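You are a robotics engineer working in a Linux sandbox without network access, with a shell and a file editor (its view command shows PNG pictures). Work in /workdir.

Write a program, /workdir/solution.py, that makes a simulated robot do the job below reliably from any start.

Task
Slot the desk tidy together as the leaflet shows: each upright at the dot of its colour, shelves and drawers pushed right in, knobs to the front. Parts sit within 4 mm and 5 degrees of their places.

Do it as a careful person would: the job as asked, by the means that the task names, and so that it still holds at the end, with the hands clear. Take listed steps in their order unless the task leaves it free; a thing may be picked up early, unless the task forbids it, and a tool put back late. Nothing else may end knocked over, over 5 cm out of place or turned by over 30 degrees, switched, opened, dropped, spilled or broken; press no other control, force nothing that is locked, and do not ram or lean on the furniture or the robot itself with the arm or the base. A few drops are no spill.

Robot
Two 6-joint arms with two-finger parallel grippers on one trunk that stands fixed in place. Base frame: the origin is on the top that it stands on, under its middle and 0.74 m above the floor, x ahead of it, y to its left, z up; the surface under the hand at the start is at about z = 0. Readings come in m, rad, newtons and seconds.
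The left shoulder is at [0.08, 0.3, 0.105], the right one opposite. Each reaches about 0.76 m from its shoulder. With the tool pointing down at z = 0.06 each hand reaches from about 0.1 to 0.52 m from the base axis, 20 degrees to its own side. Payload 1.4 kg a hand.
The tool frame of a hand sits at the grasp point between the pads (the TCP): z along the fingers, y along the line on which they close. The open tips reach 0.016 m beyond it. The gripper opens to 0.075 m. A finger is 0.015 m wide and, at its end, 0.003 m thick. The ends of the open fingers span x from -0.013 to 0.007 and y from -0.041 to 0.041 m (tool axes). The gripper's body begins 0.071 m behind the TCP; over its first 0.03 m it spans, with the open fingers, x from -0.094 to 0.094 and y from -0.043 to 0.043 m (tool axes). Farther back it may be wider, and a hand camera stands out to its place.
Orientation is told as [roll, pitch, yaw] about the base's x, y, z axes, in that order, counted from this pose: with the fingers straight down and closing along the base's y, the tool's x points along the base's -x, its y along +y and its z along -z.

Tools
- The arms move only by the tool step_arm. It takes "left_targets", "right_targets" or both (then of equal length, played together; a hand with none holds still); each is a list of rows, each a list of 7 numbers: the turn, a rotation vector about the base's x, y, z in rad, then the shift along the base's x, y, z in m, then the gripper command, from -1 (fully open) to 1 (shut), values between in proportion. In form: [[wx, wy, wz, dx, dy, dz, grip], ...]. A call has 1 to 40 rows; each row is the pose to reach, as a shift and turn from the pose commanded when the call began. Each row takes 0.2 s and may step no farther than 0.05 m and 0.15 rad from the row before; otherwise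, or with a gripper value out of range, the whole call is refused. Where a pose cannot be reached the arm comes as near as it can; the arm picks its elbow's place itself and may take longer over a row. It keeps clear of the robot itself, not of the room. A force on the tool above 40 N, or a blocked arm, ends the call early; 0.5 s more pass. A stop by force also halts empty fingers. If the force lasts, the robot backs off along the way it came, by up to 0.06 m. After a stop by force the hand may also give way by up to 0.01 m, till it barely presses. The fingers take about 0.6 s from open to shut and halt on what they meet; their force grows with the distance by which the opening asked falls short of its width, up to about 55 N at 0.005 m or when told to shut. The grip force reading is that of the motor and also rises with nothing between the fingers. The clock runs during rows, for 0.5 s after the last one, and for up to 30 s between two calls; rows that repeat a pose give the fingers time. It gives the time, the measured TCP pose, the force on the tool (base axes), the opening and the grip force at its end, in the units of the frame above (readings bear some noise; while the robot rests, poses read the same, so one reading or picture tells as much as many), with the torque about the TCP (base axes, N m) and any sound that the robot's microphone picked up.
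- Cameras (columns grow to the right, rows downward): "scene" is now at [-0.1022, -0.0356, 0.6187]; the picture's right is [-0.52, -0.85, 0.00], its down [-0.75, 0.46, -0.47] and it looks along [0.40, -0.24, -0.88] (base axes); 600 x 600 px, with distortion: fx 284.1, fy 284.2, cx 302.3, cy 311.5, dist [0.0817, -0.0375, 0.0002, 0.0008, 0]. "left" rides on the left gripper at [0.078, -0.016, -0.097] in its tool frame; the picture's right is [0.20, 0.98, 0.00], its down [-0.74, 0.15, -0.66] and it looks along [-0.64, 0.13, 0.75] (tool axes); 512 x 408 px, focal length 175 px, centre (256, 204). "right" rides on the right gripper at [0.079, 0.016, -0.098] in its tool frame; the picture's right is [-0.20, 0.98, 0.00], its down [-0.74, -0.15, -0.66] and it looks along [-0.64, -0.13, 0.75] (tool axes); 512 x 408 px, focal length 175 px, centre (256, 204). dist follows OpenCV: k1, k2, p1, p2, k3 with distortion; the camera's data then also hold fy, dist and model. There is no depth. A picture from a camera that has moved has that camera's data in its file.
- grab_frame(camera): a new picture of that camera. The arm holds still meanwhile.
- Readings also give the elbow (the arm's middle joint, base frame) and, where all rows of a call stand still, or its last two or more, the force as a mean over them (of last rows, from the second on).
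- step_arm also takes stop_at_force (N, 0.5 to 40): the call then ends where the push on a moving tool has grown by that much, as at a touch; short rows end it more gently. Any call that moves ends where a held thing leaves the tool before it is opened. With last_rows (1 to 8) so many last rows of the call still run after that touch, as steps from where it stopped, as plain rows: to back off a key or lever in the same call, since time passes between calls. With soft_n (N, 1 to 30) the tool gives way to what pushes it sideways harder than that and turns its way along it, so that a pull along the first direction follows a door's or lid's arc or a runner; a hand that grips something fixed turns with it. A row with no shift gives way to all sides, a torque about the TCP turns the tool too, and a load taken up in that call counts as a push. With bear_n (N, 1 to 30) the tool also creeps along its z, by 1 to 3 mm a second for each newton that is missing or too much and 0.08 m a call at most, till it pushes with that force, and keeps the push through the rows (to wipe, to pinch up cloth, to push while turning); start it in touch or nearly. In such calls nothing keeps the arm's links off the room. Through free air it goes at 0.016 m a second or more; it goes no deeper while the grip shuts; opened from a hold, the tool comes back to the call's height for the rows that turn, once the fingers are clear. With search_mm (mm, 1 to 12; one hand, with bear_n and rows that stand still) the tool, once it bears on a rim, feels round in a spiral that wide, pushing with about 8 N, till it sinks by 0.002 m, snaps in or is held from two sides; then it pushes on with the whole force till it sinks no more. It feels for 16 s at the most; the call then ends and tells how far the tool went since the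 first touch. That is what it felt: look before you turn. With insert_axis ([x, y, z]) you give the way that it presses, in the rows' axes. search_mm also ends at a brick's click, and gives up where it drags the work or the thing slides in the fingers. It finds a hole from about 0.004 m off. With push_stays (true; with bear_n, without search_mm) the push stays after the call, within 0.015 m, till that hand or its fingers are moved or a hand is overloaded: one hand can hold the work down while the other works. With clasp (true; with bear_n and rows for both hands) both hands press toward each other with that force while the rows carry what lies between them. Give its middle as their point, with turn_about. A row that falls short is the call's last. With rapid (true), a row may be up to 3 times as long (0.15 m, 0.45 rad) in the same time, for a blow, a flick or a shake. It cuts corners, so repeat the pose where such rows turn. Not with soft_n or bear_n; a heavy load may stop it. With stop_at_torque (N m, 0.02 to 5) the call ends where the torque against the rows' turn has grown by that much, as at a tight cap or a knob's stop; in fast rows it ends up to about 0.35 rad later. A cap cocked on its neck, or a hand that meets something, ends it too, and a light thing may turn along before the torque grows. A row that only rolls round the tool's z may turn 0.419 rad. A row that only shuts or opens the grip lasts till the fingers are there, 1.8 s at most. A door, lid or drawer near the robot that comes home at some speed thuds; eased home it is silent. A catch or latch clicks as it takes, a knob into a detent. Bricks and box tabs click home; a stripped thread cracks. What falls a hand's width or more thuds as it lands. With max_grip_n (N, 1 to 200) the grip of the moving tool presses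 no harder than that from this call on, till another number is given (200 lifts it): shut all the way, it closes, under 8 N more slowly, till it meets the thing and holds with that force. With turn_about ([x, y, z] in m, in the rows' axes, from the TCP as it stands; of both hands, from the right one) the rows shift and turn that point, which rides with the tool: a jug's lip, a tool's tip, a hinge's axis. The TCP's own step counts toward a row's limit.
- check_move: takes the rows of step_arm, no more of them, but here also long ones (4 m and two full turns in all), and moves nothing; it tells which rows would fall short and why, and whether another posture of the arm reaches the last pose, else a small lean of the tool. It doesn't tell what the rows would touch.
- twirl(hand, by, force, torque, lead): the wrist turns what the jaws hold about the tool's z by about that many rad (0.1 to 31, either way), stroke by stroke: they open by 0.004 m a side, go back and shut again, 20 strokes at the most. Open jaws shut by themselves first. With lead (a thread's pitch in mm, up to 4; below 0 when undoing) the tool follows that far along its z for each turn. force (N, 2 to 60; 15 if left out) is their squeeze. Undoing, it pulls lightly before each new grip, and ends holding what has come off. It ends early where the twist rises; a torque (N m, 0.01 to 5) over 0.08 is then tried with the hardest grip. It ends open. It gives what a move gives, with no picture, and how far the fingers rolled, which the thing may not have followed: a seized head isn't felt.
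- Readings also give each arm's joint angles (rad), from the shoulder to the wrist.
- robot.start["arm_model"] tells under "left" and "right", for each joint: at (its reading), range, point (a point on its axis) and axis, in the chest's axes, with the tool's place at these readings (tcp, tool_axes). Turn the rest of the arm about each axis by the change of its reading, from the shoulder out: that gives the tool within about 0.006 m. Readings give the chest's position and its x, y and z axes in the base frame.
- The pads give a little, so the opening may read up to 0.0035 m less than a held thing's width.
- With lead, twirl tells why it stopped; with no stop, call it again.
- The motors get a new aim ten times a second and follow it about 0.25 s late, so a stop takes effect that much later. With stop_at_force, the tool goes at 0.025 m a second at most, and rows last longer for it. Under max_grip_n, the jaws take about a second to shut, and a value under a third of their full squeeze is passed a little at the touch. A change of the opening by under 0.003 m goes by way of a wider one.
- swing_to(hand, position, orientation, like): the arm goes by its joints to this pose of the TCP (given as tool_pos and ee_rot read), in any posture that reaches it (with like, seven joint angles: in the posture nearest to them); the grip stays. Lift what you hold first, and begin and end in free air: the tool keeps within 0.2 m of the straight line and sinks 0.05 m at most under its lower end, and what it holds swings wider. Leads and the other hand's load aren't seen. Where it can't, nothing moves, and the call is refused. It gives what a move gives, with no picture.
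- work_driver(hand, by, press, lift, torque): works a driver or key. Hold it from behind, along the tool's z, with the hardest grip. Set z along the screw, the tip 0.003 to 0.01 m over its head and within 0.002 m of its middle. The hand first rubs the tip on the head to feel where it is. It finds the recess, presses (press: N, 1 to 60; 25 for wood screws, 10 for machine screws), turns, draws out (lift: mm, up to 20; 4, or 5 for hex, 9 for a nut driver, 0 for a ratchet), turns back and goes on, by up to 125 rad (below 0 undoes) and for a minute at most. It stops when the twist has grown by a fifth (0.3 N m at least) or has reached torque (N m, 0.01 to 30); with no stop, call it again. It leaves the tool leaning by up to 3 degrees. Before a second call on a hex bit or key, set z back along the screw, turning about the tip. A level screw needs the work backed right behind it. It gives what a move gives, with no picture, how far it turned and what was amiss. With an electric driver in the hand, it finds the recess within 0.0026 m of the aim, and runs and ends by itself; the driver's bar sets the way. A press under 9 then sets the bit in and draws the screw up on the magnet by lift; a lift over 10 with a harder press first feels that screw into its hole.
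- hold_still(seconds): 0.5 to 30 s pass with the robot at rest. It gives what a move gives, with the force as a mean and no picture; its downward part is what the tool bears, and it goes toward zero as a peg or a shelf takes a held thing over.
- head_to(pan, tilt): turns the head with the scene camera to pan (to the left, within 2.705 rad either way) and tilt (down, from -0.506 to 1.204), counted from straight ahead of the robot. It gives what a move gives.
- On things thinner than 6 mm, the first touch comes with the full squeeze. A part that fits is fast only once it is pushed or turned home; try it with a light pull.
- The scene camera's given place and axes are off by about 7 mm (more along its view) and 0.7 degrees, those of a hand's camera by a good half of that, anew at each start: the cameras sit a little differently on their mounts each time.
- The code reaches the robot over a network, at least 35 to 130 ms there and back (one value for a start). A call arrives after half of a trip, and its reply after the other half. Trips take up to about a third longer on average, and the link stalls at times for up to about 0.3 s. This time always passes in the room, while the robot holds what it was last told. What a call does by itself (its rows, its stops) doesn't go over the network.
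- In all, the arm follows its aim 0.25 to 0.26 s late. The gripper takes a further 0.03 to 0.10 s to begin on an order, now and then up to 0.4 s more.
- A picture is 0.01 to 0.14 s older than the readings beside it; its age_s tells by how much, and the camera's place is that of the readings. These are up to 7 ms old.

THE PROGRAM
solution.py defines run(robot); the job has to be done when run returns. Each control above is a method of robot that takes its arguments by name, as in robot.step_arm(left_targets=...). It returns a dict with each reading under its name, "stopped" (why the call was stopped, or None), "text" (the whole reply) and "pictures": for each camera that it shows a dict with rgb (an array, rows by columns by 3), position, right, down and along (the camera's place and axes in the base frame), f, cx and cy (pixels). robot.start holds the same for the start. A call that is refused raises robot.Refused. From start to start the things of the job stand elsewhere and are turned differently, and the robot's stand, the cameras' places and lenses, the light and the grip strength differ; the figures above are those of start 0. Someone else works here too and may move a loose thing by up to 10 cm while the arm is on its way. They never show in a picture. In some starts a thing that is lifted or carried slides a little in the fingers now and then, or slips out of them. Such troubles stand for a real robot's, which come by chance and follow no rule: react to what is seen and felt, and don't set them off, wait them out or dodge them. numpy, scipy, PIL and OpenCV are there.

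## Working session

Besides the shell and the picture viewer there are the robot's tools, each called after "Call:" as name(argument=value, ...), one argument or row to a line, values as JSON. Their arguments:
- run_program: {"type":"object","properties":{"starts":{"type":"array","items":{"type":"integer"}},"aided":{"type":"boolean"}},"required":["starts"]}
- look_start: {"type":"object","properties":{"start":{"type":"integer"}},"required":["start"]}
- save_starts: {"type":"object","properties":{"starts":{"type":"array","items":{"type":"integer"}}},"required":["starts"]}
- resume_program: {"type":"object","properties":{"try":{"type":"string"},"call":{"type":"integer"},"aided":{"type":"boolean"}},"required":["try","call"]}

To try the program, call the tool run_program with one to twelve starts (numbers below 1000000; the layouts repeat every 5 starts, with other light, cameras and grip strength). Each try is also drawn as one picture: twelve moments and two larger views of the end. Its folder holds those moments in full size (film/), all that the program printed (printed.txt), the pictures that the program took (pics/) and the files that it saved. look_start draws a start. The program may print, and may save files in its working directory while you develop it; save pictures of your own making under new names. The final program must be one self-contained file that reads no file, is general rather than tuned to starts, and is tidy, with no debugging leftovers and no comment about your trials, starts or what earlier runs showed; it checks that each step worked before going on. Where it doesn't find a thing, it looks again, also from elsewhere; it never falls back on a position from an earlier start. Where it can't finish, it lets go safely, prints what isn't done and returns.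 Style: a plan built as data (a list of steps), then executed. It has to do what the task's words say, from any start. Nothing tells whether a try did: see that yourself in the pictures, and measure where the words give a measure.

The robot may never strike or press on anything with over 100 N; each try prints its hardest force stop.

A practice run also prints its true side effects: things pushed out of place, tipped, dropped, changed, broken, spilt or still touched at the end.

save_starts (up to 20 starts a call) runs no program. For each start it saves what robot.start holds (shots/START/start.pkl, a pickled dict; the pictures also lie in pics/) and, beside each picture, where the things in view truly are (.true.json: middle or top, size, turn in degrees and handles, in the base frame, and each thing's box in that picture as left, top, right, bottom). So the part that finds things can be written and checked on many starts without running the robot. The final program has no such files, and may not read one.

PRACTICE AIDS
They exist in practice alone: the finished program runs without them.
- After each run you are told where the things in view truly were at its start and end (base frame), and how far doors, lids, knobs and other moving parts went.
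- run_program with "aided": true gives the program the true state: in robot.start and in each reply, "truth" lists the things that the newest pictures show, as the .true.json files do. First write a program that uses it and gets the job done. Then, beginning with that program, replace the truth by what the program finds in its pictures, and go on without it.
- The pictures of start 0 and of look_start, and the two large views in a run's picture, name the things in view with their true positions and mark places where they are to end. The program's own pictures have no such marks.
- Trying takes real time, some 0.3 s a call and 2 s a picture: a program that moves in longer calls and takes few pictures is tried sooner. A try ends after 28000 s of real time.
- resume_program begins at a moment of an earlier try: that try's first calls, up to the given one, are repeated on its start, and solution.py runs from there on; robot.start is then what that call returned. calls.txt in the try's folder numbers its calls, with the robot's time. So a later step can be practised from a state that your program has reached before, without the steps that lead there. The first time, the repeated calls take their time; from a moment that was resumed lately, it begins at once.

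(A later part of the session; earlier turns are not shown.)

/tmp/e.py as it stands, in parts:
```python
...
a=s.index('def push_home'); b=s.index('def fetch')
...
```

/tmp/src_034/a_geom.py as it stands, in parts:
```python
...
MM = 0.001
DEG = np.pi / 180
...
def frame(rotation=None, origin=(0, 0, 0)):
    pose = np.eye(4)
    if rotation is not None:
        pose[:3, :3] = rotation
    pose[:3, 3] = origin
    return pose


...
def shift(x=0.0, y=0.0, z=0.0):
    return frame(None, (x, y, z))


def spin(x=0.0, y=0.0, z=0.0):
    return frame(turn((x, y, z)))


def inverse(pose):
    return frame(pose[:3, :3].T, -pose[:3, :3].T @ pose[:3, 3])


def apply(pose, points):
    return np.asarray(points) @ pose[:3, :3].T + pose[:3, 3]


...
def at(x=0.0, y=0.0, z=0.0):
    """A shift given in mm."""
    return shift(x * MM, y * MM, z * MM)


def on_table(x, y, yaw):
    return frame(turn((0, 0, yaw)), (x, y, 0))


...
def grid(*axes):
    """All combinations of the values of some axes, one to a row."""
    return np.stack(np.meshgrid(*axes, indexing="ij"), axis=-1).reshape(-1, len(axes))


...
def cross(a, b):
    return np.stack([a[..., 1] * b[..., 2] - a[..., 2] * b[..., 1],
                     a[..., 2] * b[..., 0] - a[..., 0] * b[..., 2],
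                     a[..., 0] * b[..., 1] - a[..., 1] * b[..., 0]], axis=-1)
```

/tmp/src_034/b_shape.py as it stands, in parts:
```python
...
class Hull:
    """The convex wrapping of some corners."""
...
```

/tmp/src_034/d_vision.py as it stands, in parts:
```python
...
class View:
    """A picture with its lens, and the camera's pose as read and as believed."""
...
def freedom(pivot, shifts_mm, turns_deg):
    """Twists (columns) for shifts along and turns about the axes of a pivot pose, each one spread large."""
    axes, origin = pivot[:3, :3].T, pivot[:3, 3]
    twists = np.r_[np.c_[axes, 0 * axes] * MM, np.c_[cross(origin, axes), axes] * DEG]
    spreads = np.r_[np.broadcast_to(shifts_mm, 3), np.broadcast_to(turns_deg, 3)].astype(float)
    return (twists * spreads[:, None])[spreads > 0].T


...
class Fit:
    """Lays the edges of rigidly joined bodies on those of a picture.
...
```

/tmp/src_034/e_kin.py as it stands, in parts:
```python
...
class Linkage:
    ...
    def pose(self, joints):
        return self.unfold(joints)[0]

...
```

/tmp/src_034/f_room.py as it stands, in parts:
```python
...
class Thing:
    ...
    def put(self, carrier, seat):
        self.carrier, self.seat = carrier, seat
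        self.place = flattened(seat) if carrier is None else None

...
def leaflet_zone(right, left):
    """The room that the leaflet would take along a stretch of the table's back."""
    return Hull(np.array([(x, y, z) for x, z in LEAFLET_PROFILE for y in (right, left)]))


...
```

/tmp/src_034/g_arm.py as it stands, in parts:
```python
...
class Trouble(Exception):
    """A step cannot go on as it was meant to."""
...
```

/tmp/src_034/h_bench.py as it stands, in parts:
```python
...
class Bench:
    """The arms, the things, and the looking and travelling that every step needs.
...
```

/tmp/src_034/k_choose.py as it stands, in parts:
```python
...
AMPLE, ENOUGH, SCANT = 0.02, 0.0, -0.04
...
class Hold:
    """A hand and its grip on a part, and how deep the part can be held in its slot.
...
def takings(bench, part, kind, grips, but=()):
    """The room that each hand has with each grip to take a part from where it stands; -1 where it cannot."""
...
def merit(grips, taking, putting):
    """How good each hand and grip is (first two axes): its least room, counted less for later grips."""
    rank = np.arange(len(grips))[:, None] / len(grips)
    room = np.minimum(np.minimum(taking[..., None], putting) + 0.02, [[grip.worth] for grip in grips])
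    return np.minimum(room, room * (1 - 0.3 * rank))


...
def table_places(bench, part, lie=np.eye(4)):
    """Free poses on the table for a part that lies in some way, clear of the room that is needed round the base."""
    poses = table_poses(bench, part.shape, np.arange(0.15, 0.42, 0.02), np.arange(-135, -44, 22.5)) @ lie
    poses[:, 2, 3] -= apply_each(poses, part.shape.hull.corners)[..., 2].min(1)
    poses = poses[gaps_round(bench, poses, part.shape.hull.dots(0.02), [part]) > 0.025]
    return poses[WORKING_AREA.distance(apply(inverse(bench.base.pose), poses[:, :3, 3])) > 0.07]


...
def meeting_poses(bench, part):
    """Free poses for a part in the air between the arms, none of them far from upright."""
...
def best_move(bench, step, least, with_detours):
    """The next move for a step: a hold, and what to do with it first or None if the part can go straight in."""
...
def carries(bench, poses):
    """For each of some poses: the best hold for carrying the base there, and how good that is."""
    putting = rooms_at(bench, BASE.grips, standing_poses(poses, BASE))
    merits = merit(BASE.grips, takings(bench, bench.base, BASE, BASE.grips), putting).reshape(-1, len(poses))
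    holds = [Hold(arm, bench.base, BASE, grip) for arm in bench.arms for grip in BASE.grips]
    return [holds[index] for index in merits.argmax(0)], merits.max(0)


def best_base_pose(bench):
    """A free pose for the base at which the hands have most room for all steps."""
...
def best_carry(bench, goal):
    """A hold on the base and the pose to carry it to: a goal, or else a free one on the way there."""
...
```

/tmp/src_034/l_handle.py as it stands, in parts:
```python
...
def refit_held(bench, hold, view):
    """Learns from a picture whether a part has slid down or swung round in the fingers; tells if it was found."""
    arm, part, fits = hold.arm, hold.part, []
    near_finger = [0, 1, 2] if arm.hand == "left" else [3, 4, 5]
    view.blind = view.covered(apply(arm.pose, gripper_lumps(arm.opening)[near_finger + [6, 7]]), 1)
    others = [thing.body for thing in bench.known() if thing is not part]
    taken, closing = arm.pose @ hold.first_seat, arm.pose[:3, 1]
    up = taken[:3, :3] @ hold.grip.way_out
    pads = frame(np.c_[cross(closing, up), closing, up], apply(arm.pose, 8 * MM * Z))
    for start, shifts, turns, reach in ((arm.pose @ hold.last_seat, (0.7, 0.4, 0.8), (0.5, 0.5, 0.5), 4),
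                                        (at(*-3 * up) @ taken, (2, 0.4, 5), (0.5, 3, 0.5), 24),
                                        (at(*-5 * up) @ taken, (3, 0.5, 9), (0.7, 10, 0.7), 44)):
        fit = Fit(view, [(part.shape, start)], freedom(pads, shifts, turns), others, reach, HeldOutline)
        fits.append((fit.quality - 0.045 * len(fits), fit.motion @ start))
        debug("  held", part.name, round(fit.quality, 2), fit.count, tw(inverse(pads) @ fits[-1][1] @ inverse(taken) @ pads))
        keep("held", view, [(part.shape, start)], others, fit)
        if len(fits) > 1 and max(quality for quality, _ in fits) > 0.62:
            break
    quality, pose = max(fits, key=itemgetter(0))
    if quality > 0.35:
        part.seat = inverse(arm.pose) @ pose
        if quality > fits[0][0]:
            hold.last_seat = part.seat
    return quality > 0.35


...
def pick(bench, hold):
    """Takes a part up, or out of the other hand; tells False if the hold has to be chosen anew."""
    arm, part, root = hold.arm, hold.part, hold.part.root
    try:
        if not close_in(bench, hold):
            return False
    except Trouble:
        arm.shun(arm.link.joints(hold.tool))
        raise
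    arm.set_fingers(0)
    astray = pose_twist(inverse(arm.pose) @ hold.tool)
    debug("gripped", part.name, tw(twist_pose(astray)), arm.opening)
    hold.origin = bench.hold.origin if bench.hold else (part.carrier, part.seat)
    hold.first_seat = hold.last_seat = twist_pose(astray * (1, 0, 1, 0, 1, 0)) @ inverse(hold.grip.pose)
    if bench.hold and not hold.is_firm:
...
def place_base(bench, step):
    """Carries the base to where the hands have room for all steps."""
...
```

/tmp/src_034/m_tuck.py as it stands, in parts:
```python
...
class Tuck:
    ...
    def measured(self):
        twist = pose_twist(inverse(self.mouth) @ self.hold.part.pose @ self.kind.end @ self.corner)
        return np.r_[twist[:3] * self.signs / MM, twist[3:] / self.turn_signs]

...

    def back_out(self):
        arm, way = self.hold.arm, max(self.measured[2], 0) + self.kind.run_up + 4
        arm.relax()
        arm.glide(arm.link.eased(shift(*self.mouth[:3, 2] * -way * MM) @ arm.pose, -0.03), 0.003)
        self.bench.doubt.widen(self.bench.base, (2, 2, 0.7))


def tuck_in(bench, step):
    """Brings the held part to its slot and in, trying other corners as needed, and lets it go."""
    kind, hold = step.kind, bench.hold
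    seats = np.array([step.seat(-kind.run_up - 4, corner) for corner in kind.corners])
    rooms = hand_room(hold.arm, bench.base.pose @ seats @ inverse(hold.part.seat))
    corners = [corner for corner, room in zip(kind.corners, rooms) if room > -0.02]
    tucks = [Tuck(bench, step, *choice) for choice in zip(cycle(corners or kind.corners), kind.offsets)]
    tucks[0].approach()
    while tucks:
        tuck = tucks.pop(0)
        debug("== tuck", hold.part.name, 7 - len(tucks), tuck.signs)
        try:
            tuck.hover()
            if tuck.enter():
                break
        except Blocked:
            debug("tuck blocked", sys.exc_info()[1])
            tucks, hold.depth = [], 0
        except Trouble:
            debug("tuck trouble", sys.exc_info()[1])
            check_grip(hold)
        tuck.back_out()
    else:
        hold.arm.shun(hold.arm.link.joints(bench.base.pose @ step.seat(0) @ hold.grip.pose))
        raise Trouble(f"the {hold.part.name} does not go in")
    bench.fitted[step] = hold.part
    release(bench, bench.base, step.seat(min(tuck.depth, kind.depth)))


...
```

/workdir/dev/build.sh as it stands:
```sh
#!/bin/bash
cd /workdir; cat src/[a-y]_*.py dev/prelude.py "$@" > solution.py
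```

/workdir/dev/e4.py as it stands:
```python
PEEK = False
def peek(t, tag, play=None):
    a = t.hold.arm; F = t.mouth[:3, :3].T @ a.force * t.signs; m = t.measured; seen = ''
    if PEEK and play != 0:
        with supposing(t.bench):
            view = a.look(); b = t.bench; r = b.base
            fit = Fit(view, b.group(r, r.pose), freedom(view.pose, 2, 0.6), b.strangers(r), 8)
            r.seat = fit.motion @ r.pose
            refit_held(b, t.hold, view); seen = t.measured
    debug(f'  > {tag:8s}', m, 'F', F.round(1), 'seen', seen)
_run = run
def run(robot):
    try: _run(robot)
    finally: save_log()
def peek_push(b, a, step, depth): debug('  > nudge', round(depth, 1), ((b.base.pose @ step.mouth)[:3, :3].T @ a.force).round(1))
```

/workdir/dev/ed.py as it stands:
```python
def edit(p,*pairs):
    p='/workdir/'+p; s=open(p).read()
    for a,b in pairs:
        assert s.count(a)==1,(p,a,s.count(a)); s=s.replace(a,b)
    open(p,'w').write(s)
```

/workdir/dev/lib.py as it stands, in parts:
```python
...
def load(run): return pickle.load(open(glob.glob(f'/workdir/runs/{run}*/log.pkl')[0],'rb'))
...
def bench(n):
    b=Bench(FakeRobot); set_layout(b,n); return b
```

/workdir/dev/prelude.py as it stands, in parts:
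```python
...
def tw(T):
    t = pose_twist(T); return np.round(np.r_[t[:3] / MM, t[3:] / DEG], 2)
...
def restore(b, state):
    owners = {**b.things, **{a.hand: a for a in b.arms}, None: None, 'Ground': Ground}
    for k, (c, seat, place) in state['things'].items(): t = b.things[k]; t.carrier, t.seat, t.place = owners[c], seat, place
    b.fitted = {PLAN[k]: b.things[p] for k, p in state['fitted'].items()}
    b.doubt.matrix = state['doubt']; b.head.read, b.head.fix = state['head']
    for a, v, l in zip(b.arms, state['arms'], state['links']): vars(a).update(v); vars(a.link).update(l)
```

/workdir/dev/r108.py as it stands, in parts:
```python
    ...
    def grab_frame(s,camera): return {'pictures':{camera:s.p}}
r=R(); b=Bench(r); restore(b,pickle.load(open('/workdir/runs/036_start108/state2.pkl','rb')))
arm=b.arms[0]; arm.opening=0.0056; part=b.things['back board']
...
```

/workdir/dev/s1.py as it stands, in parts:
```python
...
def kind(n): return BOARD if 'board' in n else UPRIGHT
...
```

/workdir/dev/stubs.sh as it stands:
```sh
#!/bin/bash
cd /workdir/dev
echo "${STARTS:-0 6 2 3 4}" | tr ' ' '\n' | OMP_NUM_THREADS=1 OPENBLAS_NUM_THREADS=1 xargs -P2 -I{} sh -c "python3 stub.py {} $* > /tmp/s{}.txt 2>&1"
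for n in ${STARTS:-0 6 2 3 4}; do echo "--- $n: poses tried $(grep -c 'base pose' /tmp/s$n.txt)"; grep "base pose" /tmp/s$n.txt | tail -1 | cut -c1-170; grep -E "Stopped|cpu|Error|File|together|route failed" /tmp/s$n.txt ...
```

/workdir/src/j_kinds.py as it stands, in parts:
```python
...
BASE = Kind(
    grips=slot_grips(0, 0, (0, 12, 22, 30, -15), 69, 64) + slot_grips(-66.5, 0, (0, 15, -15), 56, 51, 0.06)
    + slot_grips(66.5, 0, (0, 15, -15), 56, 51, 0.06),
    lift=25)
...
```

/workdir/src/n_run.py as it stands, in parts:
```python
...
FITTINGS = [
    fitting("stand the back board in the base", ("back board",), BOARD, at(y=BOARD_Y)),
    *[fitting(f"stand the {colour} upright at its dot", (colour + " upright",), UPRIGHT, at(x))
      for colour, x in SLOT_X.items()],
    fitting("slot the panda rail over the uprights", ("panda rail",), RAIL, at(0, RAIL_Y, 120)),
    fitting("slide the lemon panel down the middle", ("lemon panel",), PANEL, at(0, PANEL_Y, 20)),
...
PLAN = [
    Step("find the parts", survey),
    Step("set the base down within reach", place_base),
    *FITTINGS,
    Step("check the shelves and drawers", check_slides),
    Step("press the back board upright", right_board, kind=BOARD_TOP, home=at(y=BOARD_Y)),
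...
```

View /workdir/v/r108.png

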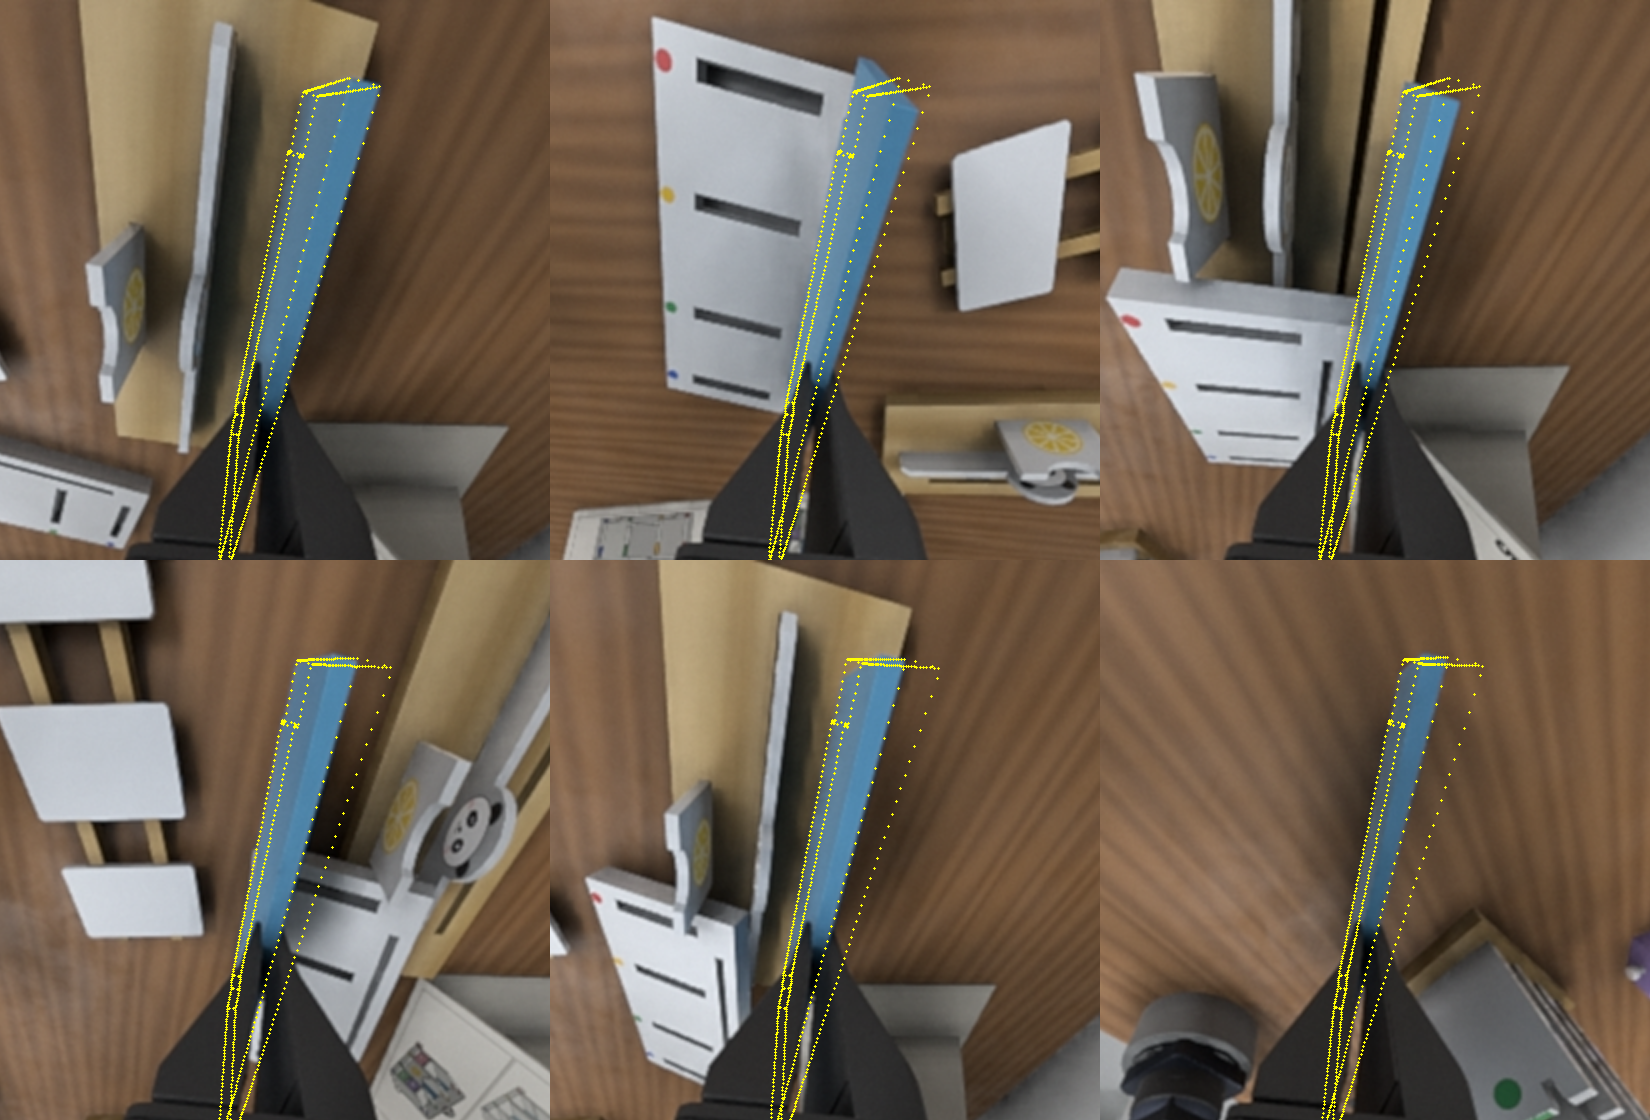

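```bash
cd /workdir/dev; cat > p_tmp.py <<'EOF'
from ed import edit
edit('src/l_handle.py',
 ('''    for start, shifts, turns, reach in ((arm.pose @ hold.last_seat, (0.7, 0.4, 0.8), (0.5, 0.5, 0.5), 4),
                                        (at(*-3 * up) @ taken, (2, 0.4, 5), (0.5, 3, 0.5), 24),
                                        (at(*-5 * up) @ taken, (3, 0.5, 9), (0.7, 10, 0.7), 44)):
''','''    last = arm.pose @ hold.last_seat
    for start, shifts, turns, reach in ((last, (0.7, 0.4, 0.8), (0.5, 0.5, 0.5), 4),
                                        (at(*-3 * up) @ taken, (2, 0.4, 5), (0.5, 3, 0.5), 24),
                                        (at(*-5 * up) @ taken, (3, 0.5, 9), (0.7, 10, 0.7), 44),
                                        (at(*-15 * up) @ last, (2, 0.4, 6), (0.5, 5, 0.5), 24)):
'''))
edit('src/k_choose.py',
 ('''    merits = merit(BASE.grips, takings(bench, bench.base, BASE, BASE.grips), putting).reshape(-1, len(poses))
    holds = [Hold(arm, bench.base, BASE, grip) for arm in bench.arms for grip in BASE.grips]
''','''    holds = [Hold(arm, bench.base, BASE, grip) for arm in bench.arms for grip in BASE.grips]
    merits = merit(BASE.grips, takings(bench, bench.base, BASE, BASE.grips), putting).reshape(len(holds), -1)
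'''))
EOF
python3 p_tmp.py; cd ..; python3 dev/r108.py
```

```text
2 [-10.   0.  92.   0. 180.   0.]
087
   0.0   held back board 0.46 167 [ 1.5   0.43  0.26 -0.67 -0.09 -0.2 ]
   0.0   held back board 0.74 101 [  1.85  -0.26 -18.67   0.14  -0.1   -0.03]
090
   0.0   held back board 0.3 146 [  2.26  -0.96 -19.1   -0.02  -0.25   0.22]
   0.0   held back board 0.33 178 [ 0.84 -0.48 -5.88 -1.11  4.43  0.21]
   0.0   held back board 0.31 190 [ -1.35  -0.41 -10.47  -0.9   10.74   0.71]
   0.0   held back board 0.47 162 [ -1.21  -0.41 -31.9   -0.1    4.77  -0.32]
098
   0.0   held back board 0.28 148 [  0.96  -0.15 -18.59   0.34   0.15   0.29]
   0.0   held back board 0.36 165 [-1.34 -0.27 -2.89 -0.39 -1.41  0.2 ]
   0.0   held back board 0.34 165 [ -4.21  -0.22 -15.77   0.83  -7.83   0.88]
   0.0   held back board 0.69 154 [  1.58   0.26 -33.85   0.88   3.37   0.48]
109
   0.0   held back board 0.63 153 [  2.09  -0.53 -33.83  -0.09   2.72   0.58]
   0.0   held back board 0.53 157 [ 4.83 -0.64 -6.57 -1.37 -0.18  0.3 ]
120
   0.0   held back board 0.56 149 [  2.36  -0.35 -33.83   0.09   2.53   0.84]
   0.0   held back board 0.49 161 [ 4.82 -0.43 -6.12 -1.23 -3.65 -0.01]
   0.0   held back board 0.47 157 [ 5.49 -0.36 -6.65 -1.28 -2.09  0.3 ]
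   0.0   held back board 0.57 143 [  3.84  -0.17 -34.64  -0.01   0.24   0.59]
126
   0.0   held back board 0.61 129 [  2.46   0.58 -34.63   2.41   2.46   1.24]
   0.0   held back board 0.45 149 [ 3.49  0.25 -4.76  0.88 -3.43  0.66]
   0.0   held back board 0.46 150 [ 3.57  0.28 -5.1   0.9  -3.16  0.67]
   0.0   held back board 0.83 119 [  5.15   1.56 -41.12   2.12  -2.25   0.86]
```

View /workdir/v/r108.png

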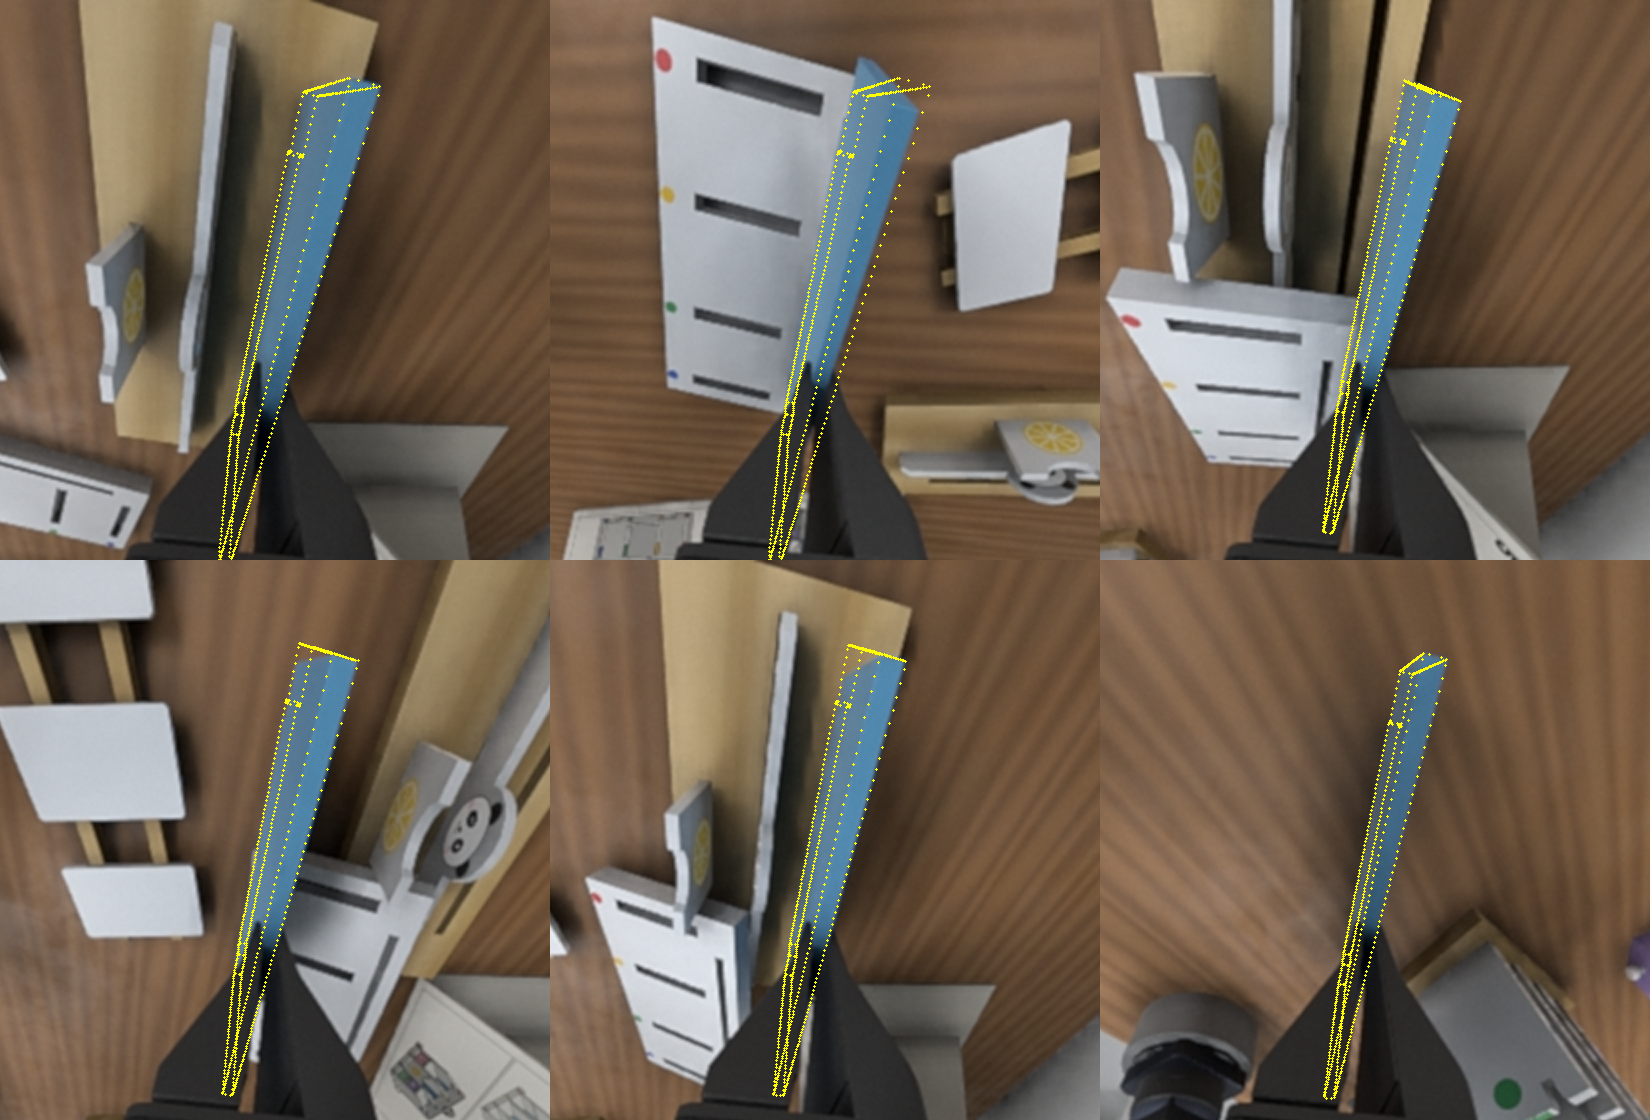

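```bash
cd /workdir; ls runs/*/log.pkl | tail -40 | tr '\n' ' '; cat > dev/r109.py <<'EOF'
import sys, glob, json, pickle, cv2, numpy as np, itertools
STUB=1
exec("".join(open(f).read() for f in sorted(glob.glob('/workdir/src/[a-y]_*.py'))) + open('/workdir/dev/prelude.py').read())
class R:
    Refused=Exception
    start=pickle.load(open('/workdir/shots/3/start.pkl','rb'))
b=Bench(R())
n=k=0
for f in sys.argv[1:]:
    L=[e for e in pickle.load(open(f,'rb')) if e['tag']=='held']
    for t,g in itertools.groupby(L,key=lambda e:e['t']):
        g=list(g); n+=1
        if len(g)!=3: continue
        q=[e['quality']-0.045*i for i,e in enumerate(g)]
        if max(q)>0.62: continue
        k+=1; e=g[0]; v=View.__new__(View); v.rgb=cv2.imdecode(e['rgb'],1).astype(np.float32); v.focal,v.centre,v.dist,v.read,v.pose=e['focal'],e['centre'],e['dist'],e['read'],e['pose']
        v.size=np.array(v.rgb.shape[1::-1]); v.blind=np.unpackbits(e['blind'])[:v.rgb.shape[0]*v.rgb.shape[1]].reshape(v.rgb.shape[:2]).astype(bool)
        name,last=e['bodies'][0]; shape=b.things[name].shape
        up=(g[1]['bodies'][0][1]-g[2]['bodies'][0][1])[:3,3]/(2*MM)
        tool=min((v.pose@inverse(a.given_mount) for a in b.arms),key=lambda T:abs((inverse(T)@last@shift(*shape.middle))[1,3]))
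        c=tool[:3,1]; pads=frame(np.c_[cross(c,up),c,up],apply(tool,8*MM*Z))
        others=[(b.things[s].shape,p) for s,p in e['others'] if s]
        start=at(*-15*up)@last
        fit=Fit(v,[(shape,start)],freedom(pads,(2,0.4,6),(0.5,5,0.5)),others,24,HeldOutline)
        if fit.quality-0.09>max(max(q),0.35):
            i=int(np.argmax(q)); best=g[i]['motion']@g[i]['bodies'][0][1]
            print(f[5:20],t,name,np.round(q,2),round(fit.quality-0.09,2),tw(inverse(pads)@best@inverse(last)@pads),tw(inverse(pads)@fit.motion@start@inverse(last)@pads))
print(n,'looks',k,'weak')
EOF
export OMP_NUM_THREADS=1 OPENBLAS_NUM_THREADS=1; F=$(ls runs/*/log.pkl | tail -24); (timeout 100 python3 dev/r109.py $(echo "$F" | head -12) > /tmp/a.txt 2>&1 &  timeout 100 python3 dev/r109.py $(echo "$F" | tail -12) > /tmp/b.txt 2>&1; wait); cat /tmp/a.txt /tmp/b.txt
```

```text
runs/025_start2/log.pkl runs/025_start3/log.pkl runs/025_start4/log.pkl runs/025_start6/log.pkl runs/025_start7/log.pkl runs/025_start8/log.pkl runs/025_start9/log.pkl runs/026_start0/log.pkl runs/026_start11/log.pkl runs/026_start2/log.pkl runs/026_start20/log.pkl runs/026_start3/log.pkl runs/026_start4/log.pkl runs/026_start6/log.pkl runs/026_start7/log.pkl runs/026_start8/log.pkl runs/026_start9/log.pkl runs/028_start100/log.pkl runs/028_start62/log.pkl runs/028_start63/log.pkl runs/028_start64/log.pkl runs/028_start91/log.pkl runs/028_start96/log.pkl runs/030_start135/log.pkl runs/030_start145/log.pkl runs/030_start150/log.pkl runs/030_start155/log.pkl runs/030_start160/log.pkl runs/030_start165/log.pkl runs/030_start90/log.pkl runs/031_start126/log.pkl runs/031_start135/log.pkl runs/031_start150/log.pkl runs/031_start155/log.pkl runs/031_start160/log.pkl runs/031_start180/log.pkl runs/031_start77/log.pkl runs/031_start78/log.pkl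 runs/031_start79/log.pkl runs/036_start108/log.pkl 026_start9/log. 585.8 green upright [0.41 0.4  0.4 ] 0.48 [-0.29 -0.63 -0.48  0.46  0.29 -0.22] [ 0.26 -0.05  1.83  0.52 11.23 -0.02]
026_start9/log. 588.5 green upright [0.4  0.4  0.39] 0.46 [-0.41 -0.65 -0.97  0.49  0.08 -0.22] [-0.92  0.08  2.79  0.4  10.07 -0.07]
026_start9/log. 695.8 green upright [0.41 0.31 0.41] 0.44 [ 3.57 -0.12 -0.55  0.09  4.62  0.01] [-1.46  0.43  3.25  0.06  8.53 -0.32]
026_start9/log. 729.7 green upright [0.36 0.25 0.27] 0.54 [-0.87 -0.22 -0.89 -0.46  0.14  0.36] [-2.75  0.41  3.09 -0.1  12.19 -0.03]
026_start9/log. 734.5 green upright [0.34 0.26 0.3 ] 0.54 [-1.03 -0.17 -0.13 -0.4   0.07  0.23] [-2.3   0.4   2.86 -0.04 12.1   0.06]
026_start9/log. 758.0 green upright [0.37 0.28 0.39] 0.56 [ 3.   -0.12 -2.2  -0.06  7.47  0.09] [-3.29  0.52  3.61  0.08 12.22 -0.18]
026_start9/log. 1166.4 green upright [0.38 0.16 0.29] 0.41 [-0.76 -0.25 -1.04 -0.16 -0.12  0.2 ] [ 0.18  0.03 -1.41 -0.04  8.6   0.21]
026_start9/log. 1430.5 blue upright [0.39 0.35 0.37] 0.44 [ 0.52 -0.39  0.61  0.71  0.11 -0.08] [-1.61 -0.09 -5.94  0.54  9.88  0.16]
026_start9/log. 1465.0 blue upright [0.37 0.3  0.36] 0.44 [ 0.63 -0.34  0.86 -0.08  0.47 -0.21] [-1.63 -0.34 -6.55 -0.2   8.51 -0.19]
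026_start9/log. 1467.7 blue upright [0.39 0.31 0.32] 0.4 [ 0.71 -0.35  0.62  0.02  0.57 -0.2 ] [-2.37 -0.36 -6.63 -0.13  7.77 -0.24]
026_start9/log. 1495.2 blue upright [0.36 0.31 0.35] 0.43 [ 0.93 -0.22  0.32  0.25  0.52  0.18] [-1.67 -0.37 -7.16  0.35  8.36 -0.11]
026_start9/log. 1499.9 blue upright [0.37 0.3  0.34] 0.42 [ 0.79 -0.39  0.66  0.64  0.28 -0.29] [-1.82 -0.31 -7.05  0.34  8.3  -0.13]
026_start9/log. 1526.7 blue upright [0.37 0.33 0.31] 0.43 [ 0.8  -0.43  0.7   0.22  0.76 -0.09] [-2.19 -0.24 -5.69  0.02  9.17 -0.21]
026_start9/log. 1559.3 blue upright [0.36 0.32 0.33] 0.44 [ 0.98 -0.47  0.6   0.58  0.56 -0.12] [-1.62 -0.4  -7.9   0.33  9.39 -0.14]
026_start9/log. 1564.2 blue upright [0.34 0.33 0.36] 0.38 [-1.06 -1.14 -9.45  0.83  5.32 -0.31] [-2.3  -0.53 -8.58  0.49  7.81 -0.07]
026_start9/log. 1590.1 blue upright [0.41 0.31 0.3 ] 0.42 [ 0.09  0.01 -0.06 -0.23  0.07  0.14] [ 0.86  0.24  0.53 -0.24  4.4   0.05]
026_start9/log. 1700.7 blue upright [0.4  0.32 0.3 ] 0.45 [ 0.94 -0.49 -1.2   0.26 -0.2  -0.11] [ 2.11  0.41  2.17 -0.05  8.48  0.05]
026_start9/log. 1710.6 blue upright [0.41 0.3  0.32] 0.43 [ 1.1  -0.44 -1.6   0.21 -0.04 -0.02] [ 0.47  0.53  2.77 -0.14  8.04 -0.09]
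026_start9/log. 1789.5 blue upright [0.4  0.29 0.29] 0.41 [ 1.24 -0.5  -1.6   0.25  0.15  0.12] [2.4  0.34 1.11 0.01 8.59 0.18]
026_start9/log. 1816.6 blue upright [0.4  0.34 0.32] 0.43 [ 0.67 -0.32 -0.31 -0.11 -0.11  0.25] [ 0.28  0.36  1.2  -0.24  7.35  0.1 ]
026_start9/log. 1831.1 blue upright [0.44 0.34 0.31] 0.5 [-1.68 -0.12  0.14 -0.18  0.79  0.39] [ 4.15  0.25  0.98 -0.19  9.94  0.  ]
026_start9/log. 1876.5 blue upright [0.41 0.31 0.28] 0.43 [-0.64 -0.25 -0.73 -0.    0.3   0.25] [ 1.04  0.16 -0.33 -0.1   7.69  0.05]
026_start9/log. 1925.0 blue upright [0.4  0.3  0.31] 0.47 [ 0.58 -0.31 -0.2   0.15 -0.19 -0.03] [ 2.27  0.56  2.3  -0.1  10.52 -0.17]
026_start9/log. 1954.7 blue upright [0.44 0.33 0.32] 0.45 [-1.44 -0.09  0.29 -0.18  0.99  0.17] [-0.21  0.49  2.18 -0.36  7.11 -0.02]
026_start9/log. 1972.7 blue upright [0.38 0.3  0.28] 0.39 [ 0.71 -0.33 -0.5  -0.14 -0.09  0.31] [ 0.05  0.14 -5.06 -0.28  6.87  0.25]
026_start9/log. 1979.7 blue upright [0.4  0.3  0.31] 0.42 [ 0.92 -0.36 -1.12 -0.    0.05  0.27] [ 0.61  0.32  0.67 -0.21  7.54  0.03]
026_start9/log. 2009.8 blue upright [0.41 0.31 0.31] 0.42 [ 1.21 -0.48 -1.58  0.17  0.17 -0.  ] [ 2.87  0.3   0.83 -0.06  8.96  0.16]
026_start9/log. 2052.8 blue upright [0.38 0.28 0.32] 0.44 [-1.81 -0.01 -0.96 -0.08 -0.03  0.09] [-2.6   0.41 -2.69 -0.26  7.19  0.03]
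026_start9/log. 2055.4 blue upright [0.38 0.29 0.3 ] 0.43 [-1.28 -0.04 -0.87 -0.08  0.48  0.11] [ 0.59  0.33 -2.18 -0.19  8.9   0.02]
026_start9/log. 2093.2 blue upright [0.32 0.27 0.28] 0.41 [ 0.57 -0.08  0.73  0.14  0.15 -0.25] [ 0.42  0.01 -4.62  0.06  8.83  0.1 ]
026_start9/log. 2098.2 blue upright [0.33 0.26 0.23] 0.44 [ 0.36 -0.09  1.09  0.18  0.07 -0.2 ] [ 0.74  0.25 -3.01 -0.02  9.    0.16]
026_start9/log. 2119.5 blue upright [0.37 0.29 0.28] 0.41 [ 0.98  0.06  1.1  -0.1   0.36 -0.18] [-3.32  0.33 -5.47 -0.27  6.73  0.18]
026_start9/log. 2124.3 blue upright [0.37 0.24 0.3 ] 0.41 [ 1.1   0.03  0.71 -0.11  0.52 -0.15] [-2.99  0.22 -6.   -0.22  6.55  0.17]
026_start9/log. 2150.7 blue upright [0.36 0.27 0.28] 0.4 [ 0.93 -0.05  0.95  0.13  0.33 -0.37] [-1.54  0.21 -6.02 -0.04  8.56  0.11]
026_start9/log. 2154.5 blue upright [0.35 0.26 0.28] 0.4 [ 1.08 -0.04  0.76  0.13  0.39 -0.32] [-3.12  0.19 -5.81 -0.04  6.59  0.14]
026_start9/log. 2177.7 blue upright [0.36 0.24 0.27] 0.41 [ 1.07 -0.04  1.41 -0.5   0.52 -0.2 ] [-2.82 -0.01 -6.31 -0.6   6.76  0.28]
026_start9/log. 2182.5 blue upright [0.36 0.24 0.27] 0.41 [ 1.07 -0.02  1.11 -0.45  0.77 -0.17] [-3.14  0.1  -5.72 -0.56  7.16  0.17]
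026_start9/log. 2209.1 blue upright [0.34 0.22 0.26] 0.39 [ 1.13 -0.05  1.02  0.08  0.56 -0.39] [-3.26  0.16 -5.54 -0.06  7.27  0.14]
026_start9/log. 2212.8 blue upright [0.35 0.24 0.27] 0.4 [ 1.4  -0.11  1.1   0.01  0.22 -0.43] [-3.17  0.15 -5.84 -0.11  7.65  0.04]
830 looks 235 weak
863 looks 49 weak
```

View /workdir/runs/035_start109/film.png

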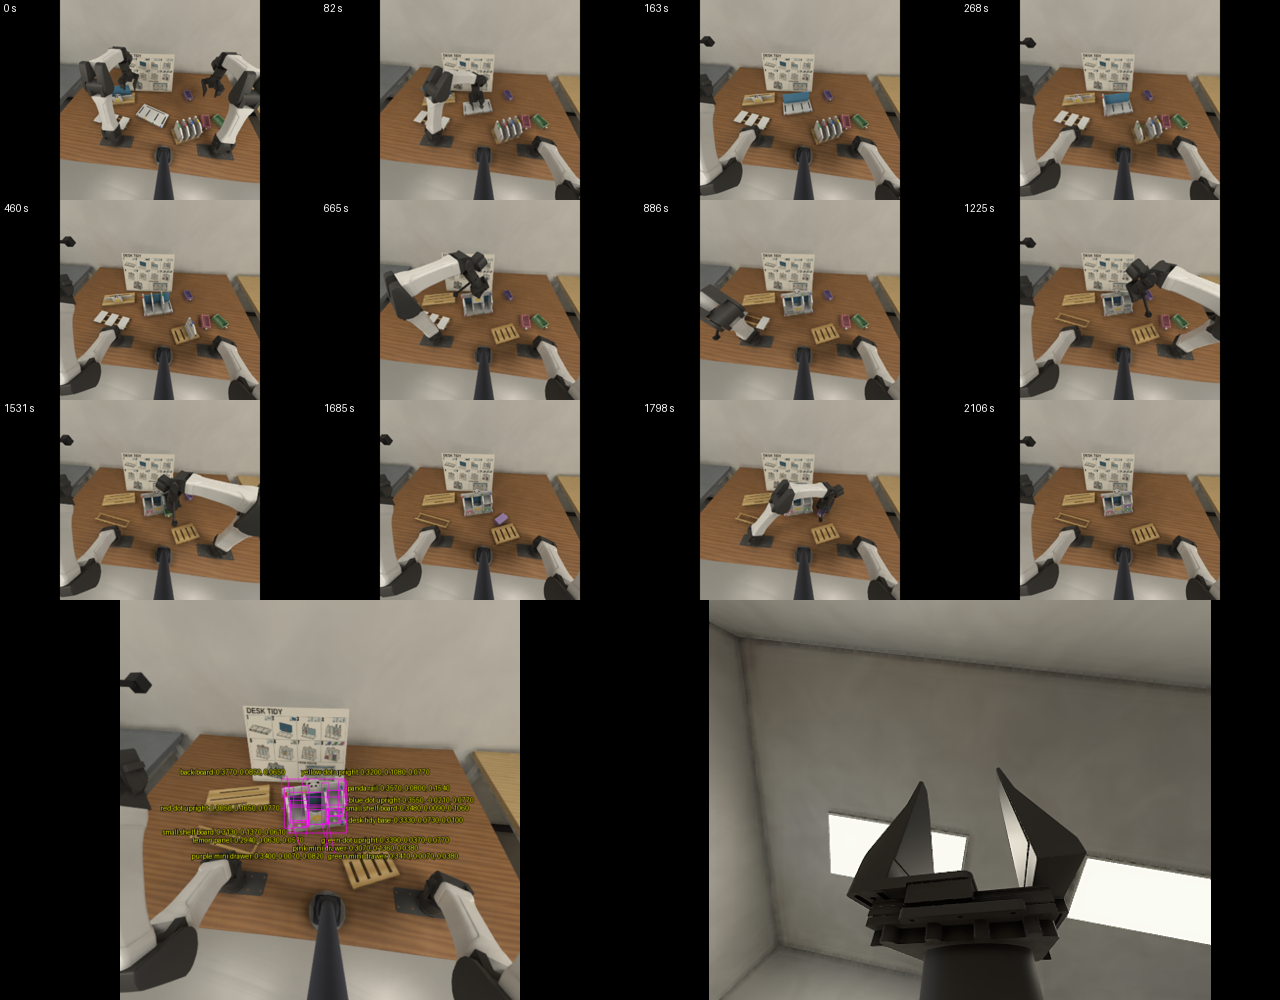

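```bash
cd /workdir/dev; cat > p_tmp.py <<'EOF'
from ed import edit
edit('src/l_handle.py',
 ('''    last = arm.pose @ hold.last_seat
    for start, shifts, turns, reach in ((last, (0.7, 0.4, 0.8), (0.5, 0.5, 0.5), 4),
                                        (at(*-3 * up) @ taken, (2, 0.4, 5), (0.5, 3, 0.5), 24),
                                        (at(*-5 * up) @ taken, (3, 0.5, 9), (0.7, 10, 0.7), 44),
                                        (at(*-15 * up) @ last, (2, 0.4, 6), (0.5, 5, 0.5), 24)):
''','''    searches = [(last, (0.7, 0.4, 0.8), (0.5, 0.5, 0.5), 4),
                (at(*-3 * up) @ taken, (2, 0.4, 5), (0.5, 3, 0.5), 24),
                (at(*-5 * up) @ taken, (3, 0.5, 9), (0.7, 10, 0.7), 44)]
    if (apply(taken, part.shape.middle) - apply(last, part.shape.middle)) @ up > 6 * MM:
        searches.append((at(*-15 * up) @ last, (2, 0.4, 6), (0.5, 5, 0.5), 24))
    for start, shifts, turns, reach in searches:
'''),
 ('''    taken, closing = arm.pose @ hold.first_seat, arm.pose[:3, 1]
''','''    taken, last, closing = arm.pose @ hold.first_seat, arm.pose @ hold.last_seat, arm.pose[:3, 1]
'''),
 ('fit.quality - 0.045 * len(fits), fit.motion','fit.quality - 0.045 * min(len(fits), 2), fit.motion'))
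edit('src/m_tuck.py',
 ('''    def back_out(self):
        arm, way = self.hold.arm, max(self.measured[2], 0) + self.kind.run_up + 4
''','''    def back_out(self, spare=4):
        arm, way = self.hold.arm, max(self.measured[2], 0) + self.kind.run_up + spare
'''),
 ('''        raise Trouble(f"the {hold.part.name} does not go in")
''','''        if not kind.slides_level:
            tuck.back_out(30)
        raise Trouble(f"the {hold.part.name} does not go in")
'''))
EOF
python3 p_tmp.py; cd ..; python3 dev/r108.py | head -16; python3 - <<'EOF'
import numpy as np
print(np.zeros((2,14,0)).reshape(28,-1).argmax(0), np.zeros((2,14,0)).reshape(28,-1).max(0))
EOF
cat > dev/r110.py <<'EOF'
import sys, glob, pickle, numpy as np
STUB=1
exec("".join(open(f).read() for f in sorted(glob.glob('/workdir/src/[a-y]_*.py'))) + open('/workdir/dev/prelude.py').read())
class R:
    Refused=Exception
    start=pickle.load(open('/workdir/shots/3/start.pkl','rb'))
b=Bench(R()); restore(b,pickle.load(open('/workdir/runs/036_start108/state2.pkl','rb')))
b.zones=[leaflet_zone(-0.17,0.53)]
b.base.put(None,on_table(0.389,0.273,-83*DEG))
p=b.things['back board']; p.put(Ground,on_table(0.191,0.06,-143*DEG)@at(z=3)@spin(x=np.pi/2)@at(z=-65))
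try: place_base(b,PLAN[1])
except Trouble as t: print('Trouble:',t)
b.zones=[Hull(grid((0,1),(-1,1),(0,1)))]
try: best_base_pose(b)
except Trouble as t: print('Trouble:',t)
try: best_carry(b,b.base.pose)
except Trouble as t: print('Trouble:',t)
try: print(len(table_places(b,p)), len(meeting_poses(b,p)), best_move(b,FITTINGS[0],SCANT,True), best_move(b,FITTINGS[-1],SCANT,True))
except Trouble as t: print('Trouble:',t)
EOF
python3 dev/r110.py 2>&1 | tail -12
```

```text
2 [-10.   0.  92.   0. 180.   0.]
087
   0.0   held back board 0.46 167 [ 1.5   0.43  0.26 -0.67 -0.09 -0.2 ]
   0.0   held back board 0.74 101 [  1.85  -0.26 -18.67   0.14  -0.1   -0.03]
090
   0.0   held back board 0.3 146 [  2.26  -0.96 -19.1   -0.02  -0.25   0.22]
   0.0   held back board 0.33 178 [ 0.84 -0.48 -5.88 -1.11  4.43  0.21]
   0.0   held back board 0.31 190 [ -1.35  -0.41 -10.47  -0.9   10.74   0.71]
   0.0   held back board 0.47 162 [ -1.21  -0.41 -31.9   -0.1    4.77  -0.32]
098
   0.0   held back board 0.47 155 [ -1.95   0.   -32.21   1.02   4.85   0.65]
   0.0   held back board 0.36 165 [-1.34 -0.27 -2.89 -0.39 -1.41  0.2 ]
   0.0   held back board 0.34 165 [ -4.21  -0.22 -15.77   0.83  -7.83   0.88]
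   0.0   held back board 0.69 154 [  1.5    0.49 -36.06   0.76   3.4    0.38]
109
   0.0   held back board 0.61 157 [  2.    -0.23 -35.89  -0.22   2.77   0.6 ]
[] []
Trouble: there is no place for the base at which the hands reach all parts
Trouble: there is no place for the base at which the hands reach all parts
   0.0 carry left -0.98 [389. 273.   0.   0.   0. -83.]
Trouble: no hand can carry the base
0 0 None None
```

```bash
cd /workdir; dev/build.sh dev/e4.py; STARTS="0 6 3 4" dev/stubs.sh; python3 dev/final.py; cp solution.py /tmp/solution_037.py; diff solution.py /tmp/solution_035.py
```

```text
--- 0: poses tried 1
  32.4 base pose [ 310.   -371.22   -0.     -0.     -0.   -172.5 ] 0.011 [0.22 0.23 0.23 0.25 0.16 0.22 0.23 0.25 0.17 0.16 0.25 0.09 0.07]
 284.0 route failed 0.025 [[0.01 0.01]] [430, 65] [-0.74  0.31  1.35  1.32  1.43 -0.73] [-0.24 -0.64  2.12  1.42  1.83  1.18]
The desk tidy is together.
cpu 30.344627618789673 sim 1107.000000000001 looks 149 calls 410
--- 6: poses tried 1
  41.0 base pose [355.   104.84  -0.     0.     0.   -75.  ] 0.018 [0.16 0.1  0.2  0.23 0.23 0.14 0.14 0.16 0.16 0.16 0.13 0.24 0.25]
The desk tidy is together.
cpu 25.671156883239746 sim 1186.4000000000026 looks 154 calls 435
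--- 3: poses tried 2
  41.8 base pose [265.   156.89  -0.     0.     0.   -15.  ] 0.029 [0.18 0.12 0.13 0.23 0.23 0.19 0.2  0.08 0.08 0.08 0.13 0.16 0.25]
The desk tidy is together.
cpu 26.95095443725586 sim 1179.4000000000024 looks 164 calls 445
--- 4: poses tried 1
  43.4 base pose [310.    89.13   0.     0.     0.     0.  ] 0.031 [0.22 0.23 0.11 0.21 0.1  0.23 0.25 0.08 0.08 0.08 0.16 0.22 0.25]
The desk tidy is together.
cpu 28.548576831817627 sim 1184.0000000000027 looks 159 calls 438
2934 lines; 0 longer than 120
2314a2315
>     merits = merit(BASE.grips, takings(bench, bench.base, BASE, BASE.grips), putting).reshape(-1, len(poses))
2316d2316
<     merits = merit(BASE.grips, takings(bench, bench.base, BASE, BASE.grips), putting).reshape(len(holds), -1)
2371c2371
<     taken, last, closing = arm.pose @ hold.first_seat, arm.pose @ hold.last_seat, arm.pose[:3, 1]
---
>     taken, closing = arm.pose @ hold.first_seat, arm.pose[:3, 1]
2374,2379c2374,2376
<     searches = [(last, (0.7, 0.4, 0.8), (0.5, 0.5, 0.5), 4),
<                 (at(*-3 * up) @ taken, (2, 0.4, 5), (0.5, 3, 0.5), 24),
<                 (at(*-5 * up) @ taken, (3, 0.5, 9), (0.7, 10, 0.7), 44)]
<     if (apply(taken, part.shape.middle) - apply(last, part.shape.middle)) @ up > 6 * MM:
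<         searches.append((at(*-15 * up) @ last, (2, 0.4, 6), (0.5, 5, 0.5), 24))
<     for start, shifts, turns, reach in searches:
---
>     for start, shifts, turns, reach in ((arm.pose @ hold.last_seat, (0.7, 0.4, 0.8), (0.5, 0.5, 0.5), 4),
>                                         (at(*-3 * up) @ taken, (2, 0.4, 5), (0.5, 3, 0.5), 24),
>                                         (at(*-5 * up) @ taken, (3, 0.5, 9), (0.7, 10, 0.7), 44)):
2381c2378
<         fits.append((fit.quality - 0.045 * min(len(fits), 2), fit.motion @ start))
---
>         fits.append((fit.quality - 0.045 * len(fits), fit.motion @ start))
2700,2701c2697,2698
<     def back_out(self, spare=4):
<         arm, way = self.hold.arm, max(self.measured[2], 0) + self.kind.run_up + spare
---
>     def back_out(self):
>         arm, way = self.hold.arm, max(self.measured[2], 0) + self.kind.run_up + 4
2728,2729d2724
<         if not kind.slides_level:
<             tuck.back_out(30)
```

Call:
save_starts(
  starts=[176,181,186,191,225,230,235,240],
)

```text
shots/176: start.pkl, pics/000_scene.true.json, pics/000_right.true.json, pics/000_left.true.json
shots/181: start.pkl, pics/000_scene.true.json, pics/000_right.true.json, pics/000_left.true.json
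start 186: the simulator could not run this start; take another
shots/191: start.pkl, pics/000_scene.true.json, pics/000_right.true.json, pics/000_left.true.json
shots/225: start.pkl, pics/000_scene.true.json, pics/000_right.true.json, pics/000_left.true.json
start 230: the simulator could not run this start; take another
shots/235: start.pkl, pics/000_scene.true.json, pics/000_right.true.json, pics/000_left.true.json
shots/240: start.pkl, pics/000_scene.true.json, pics/000_right.true.json, pics/000_left.true.json
```

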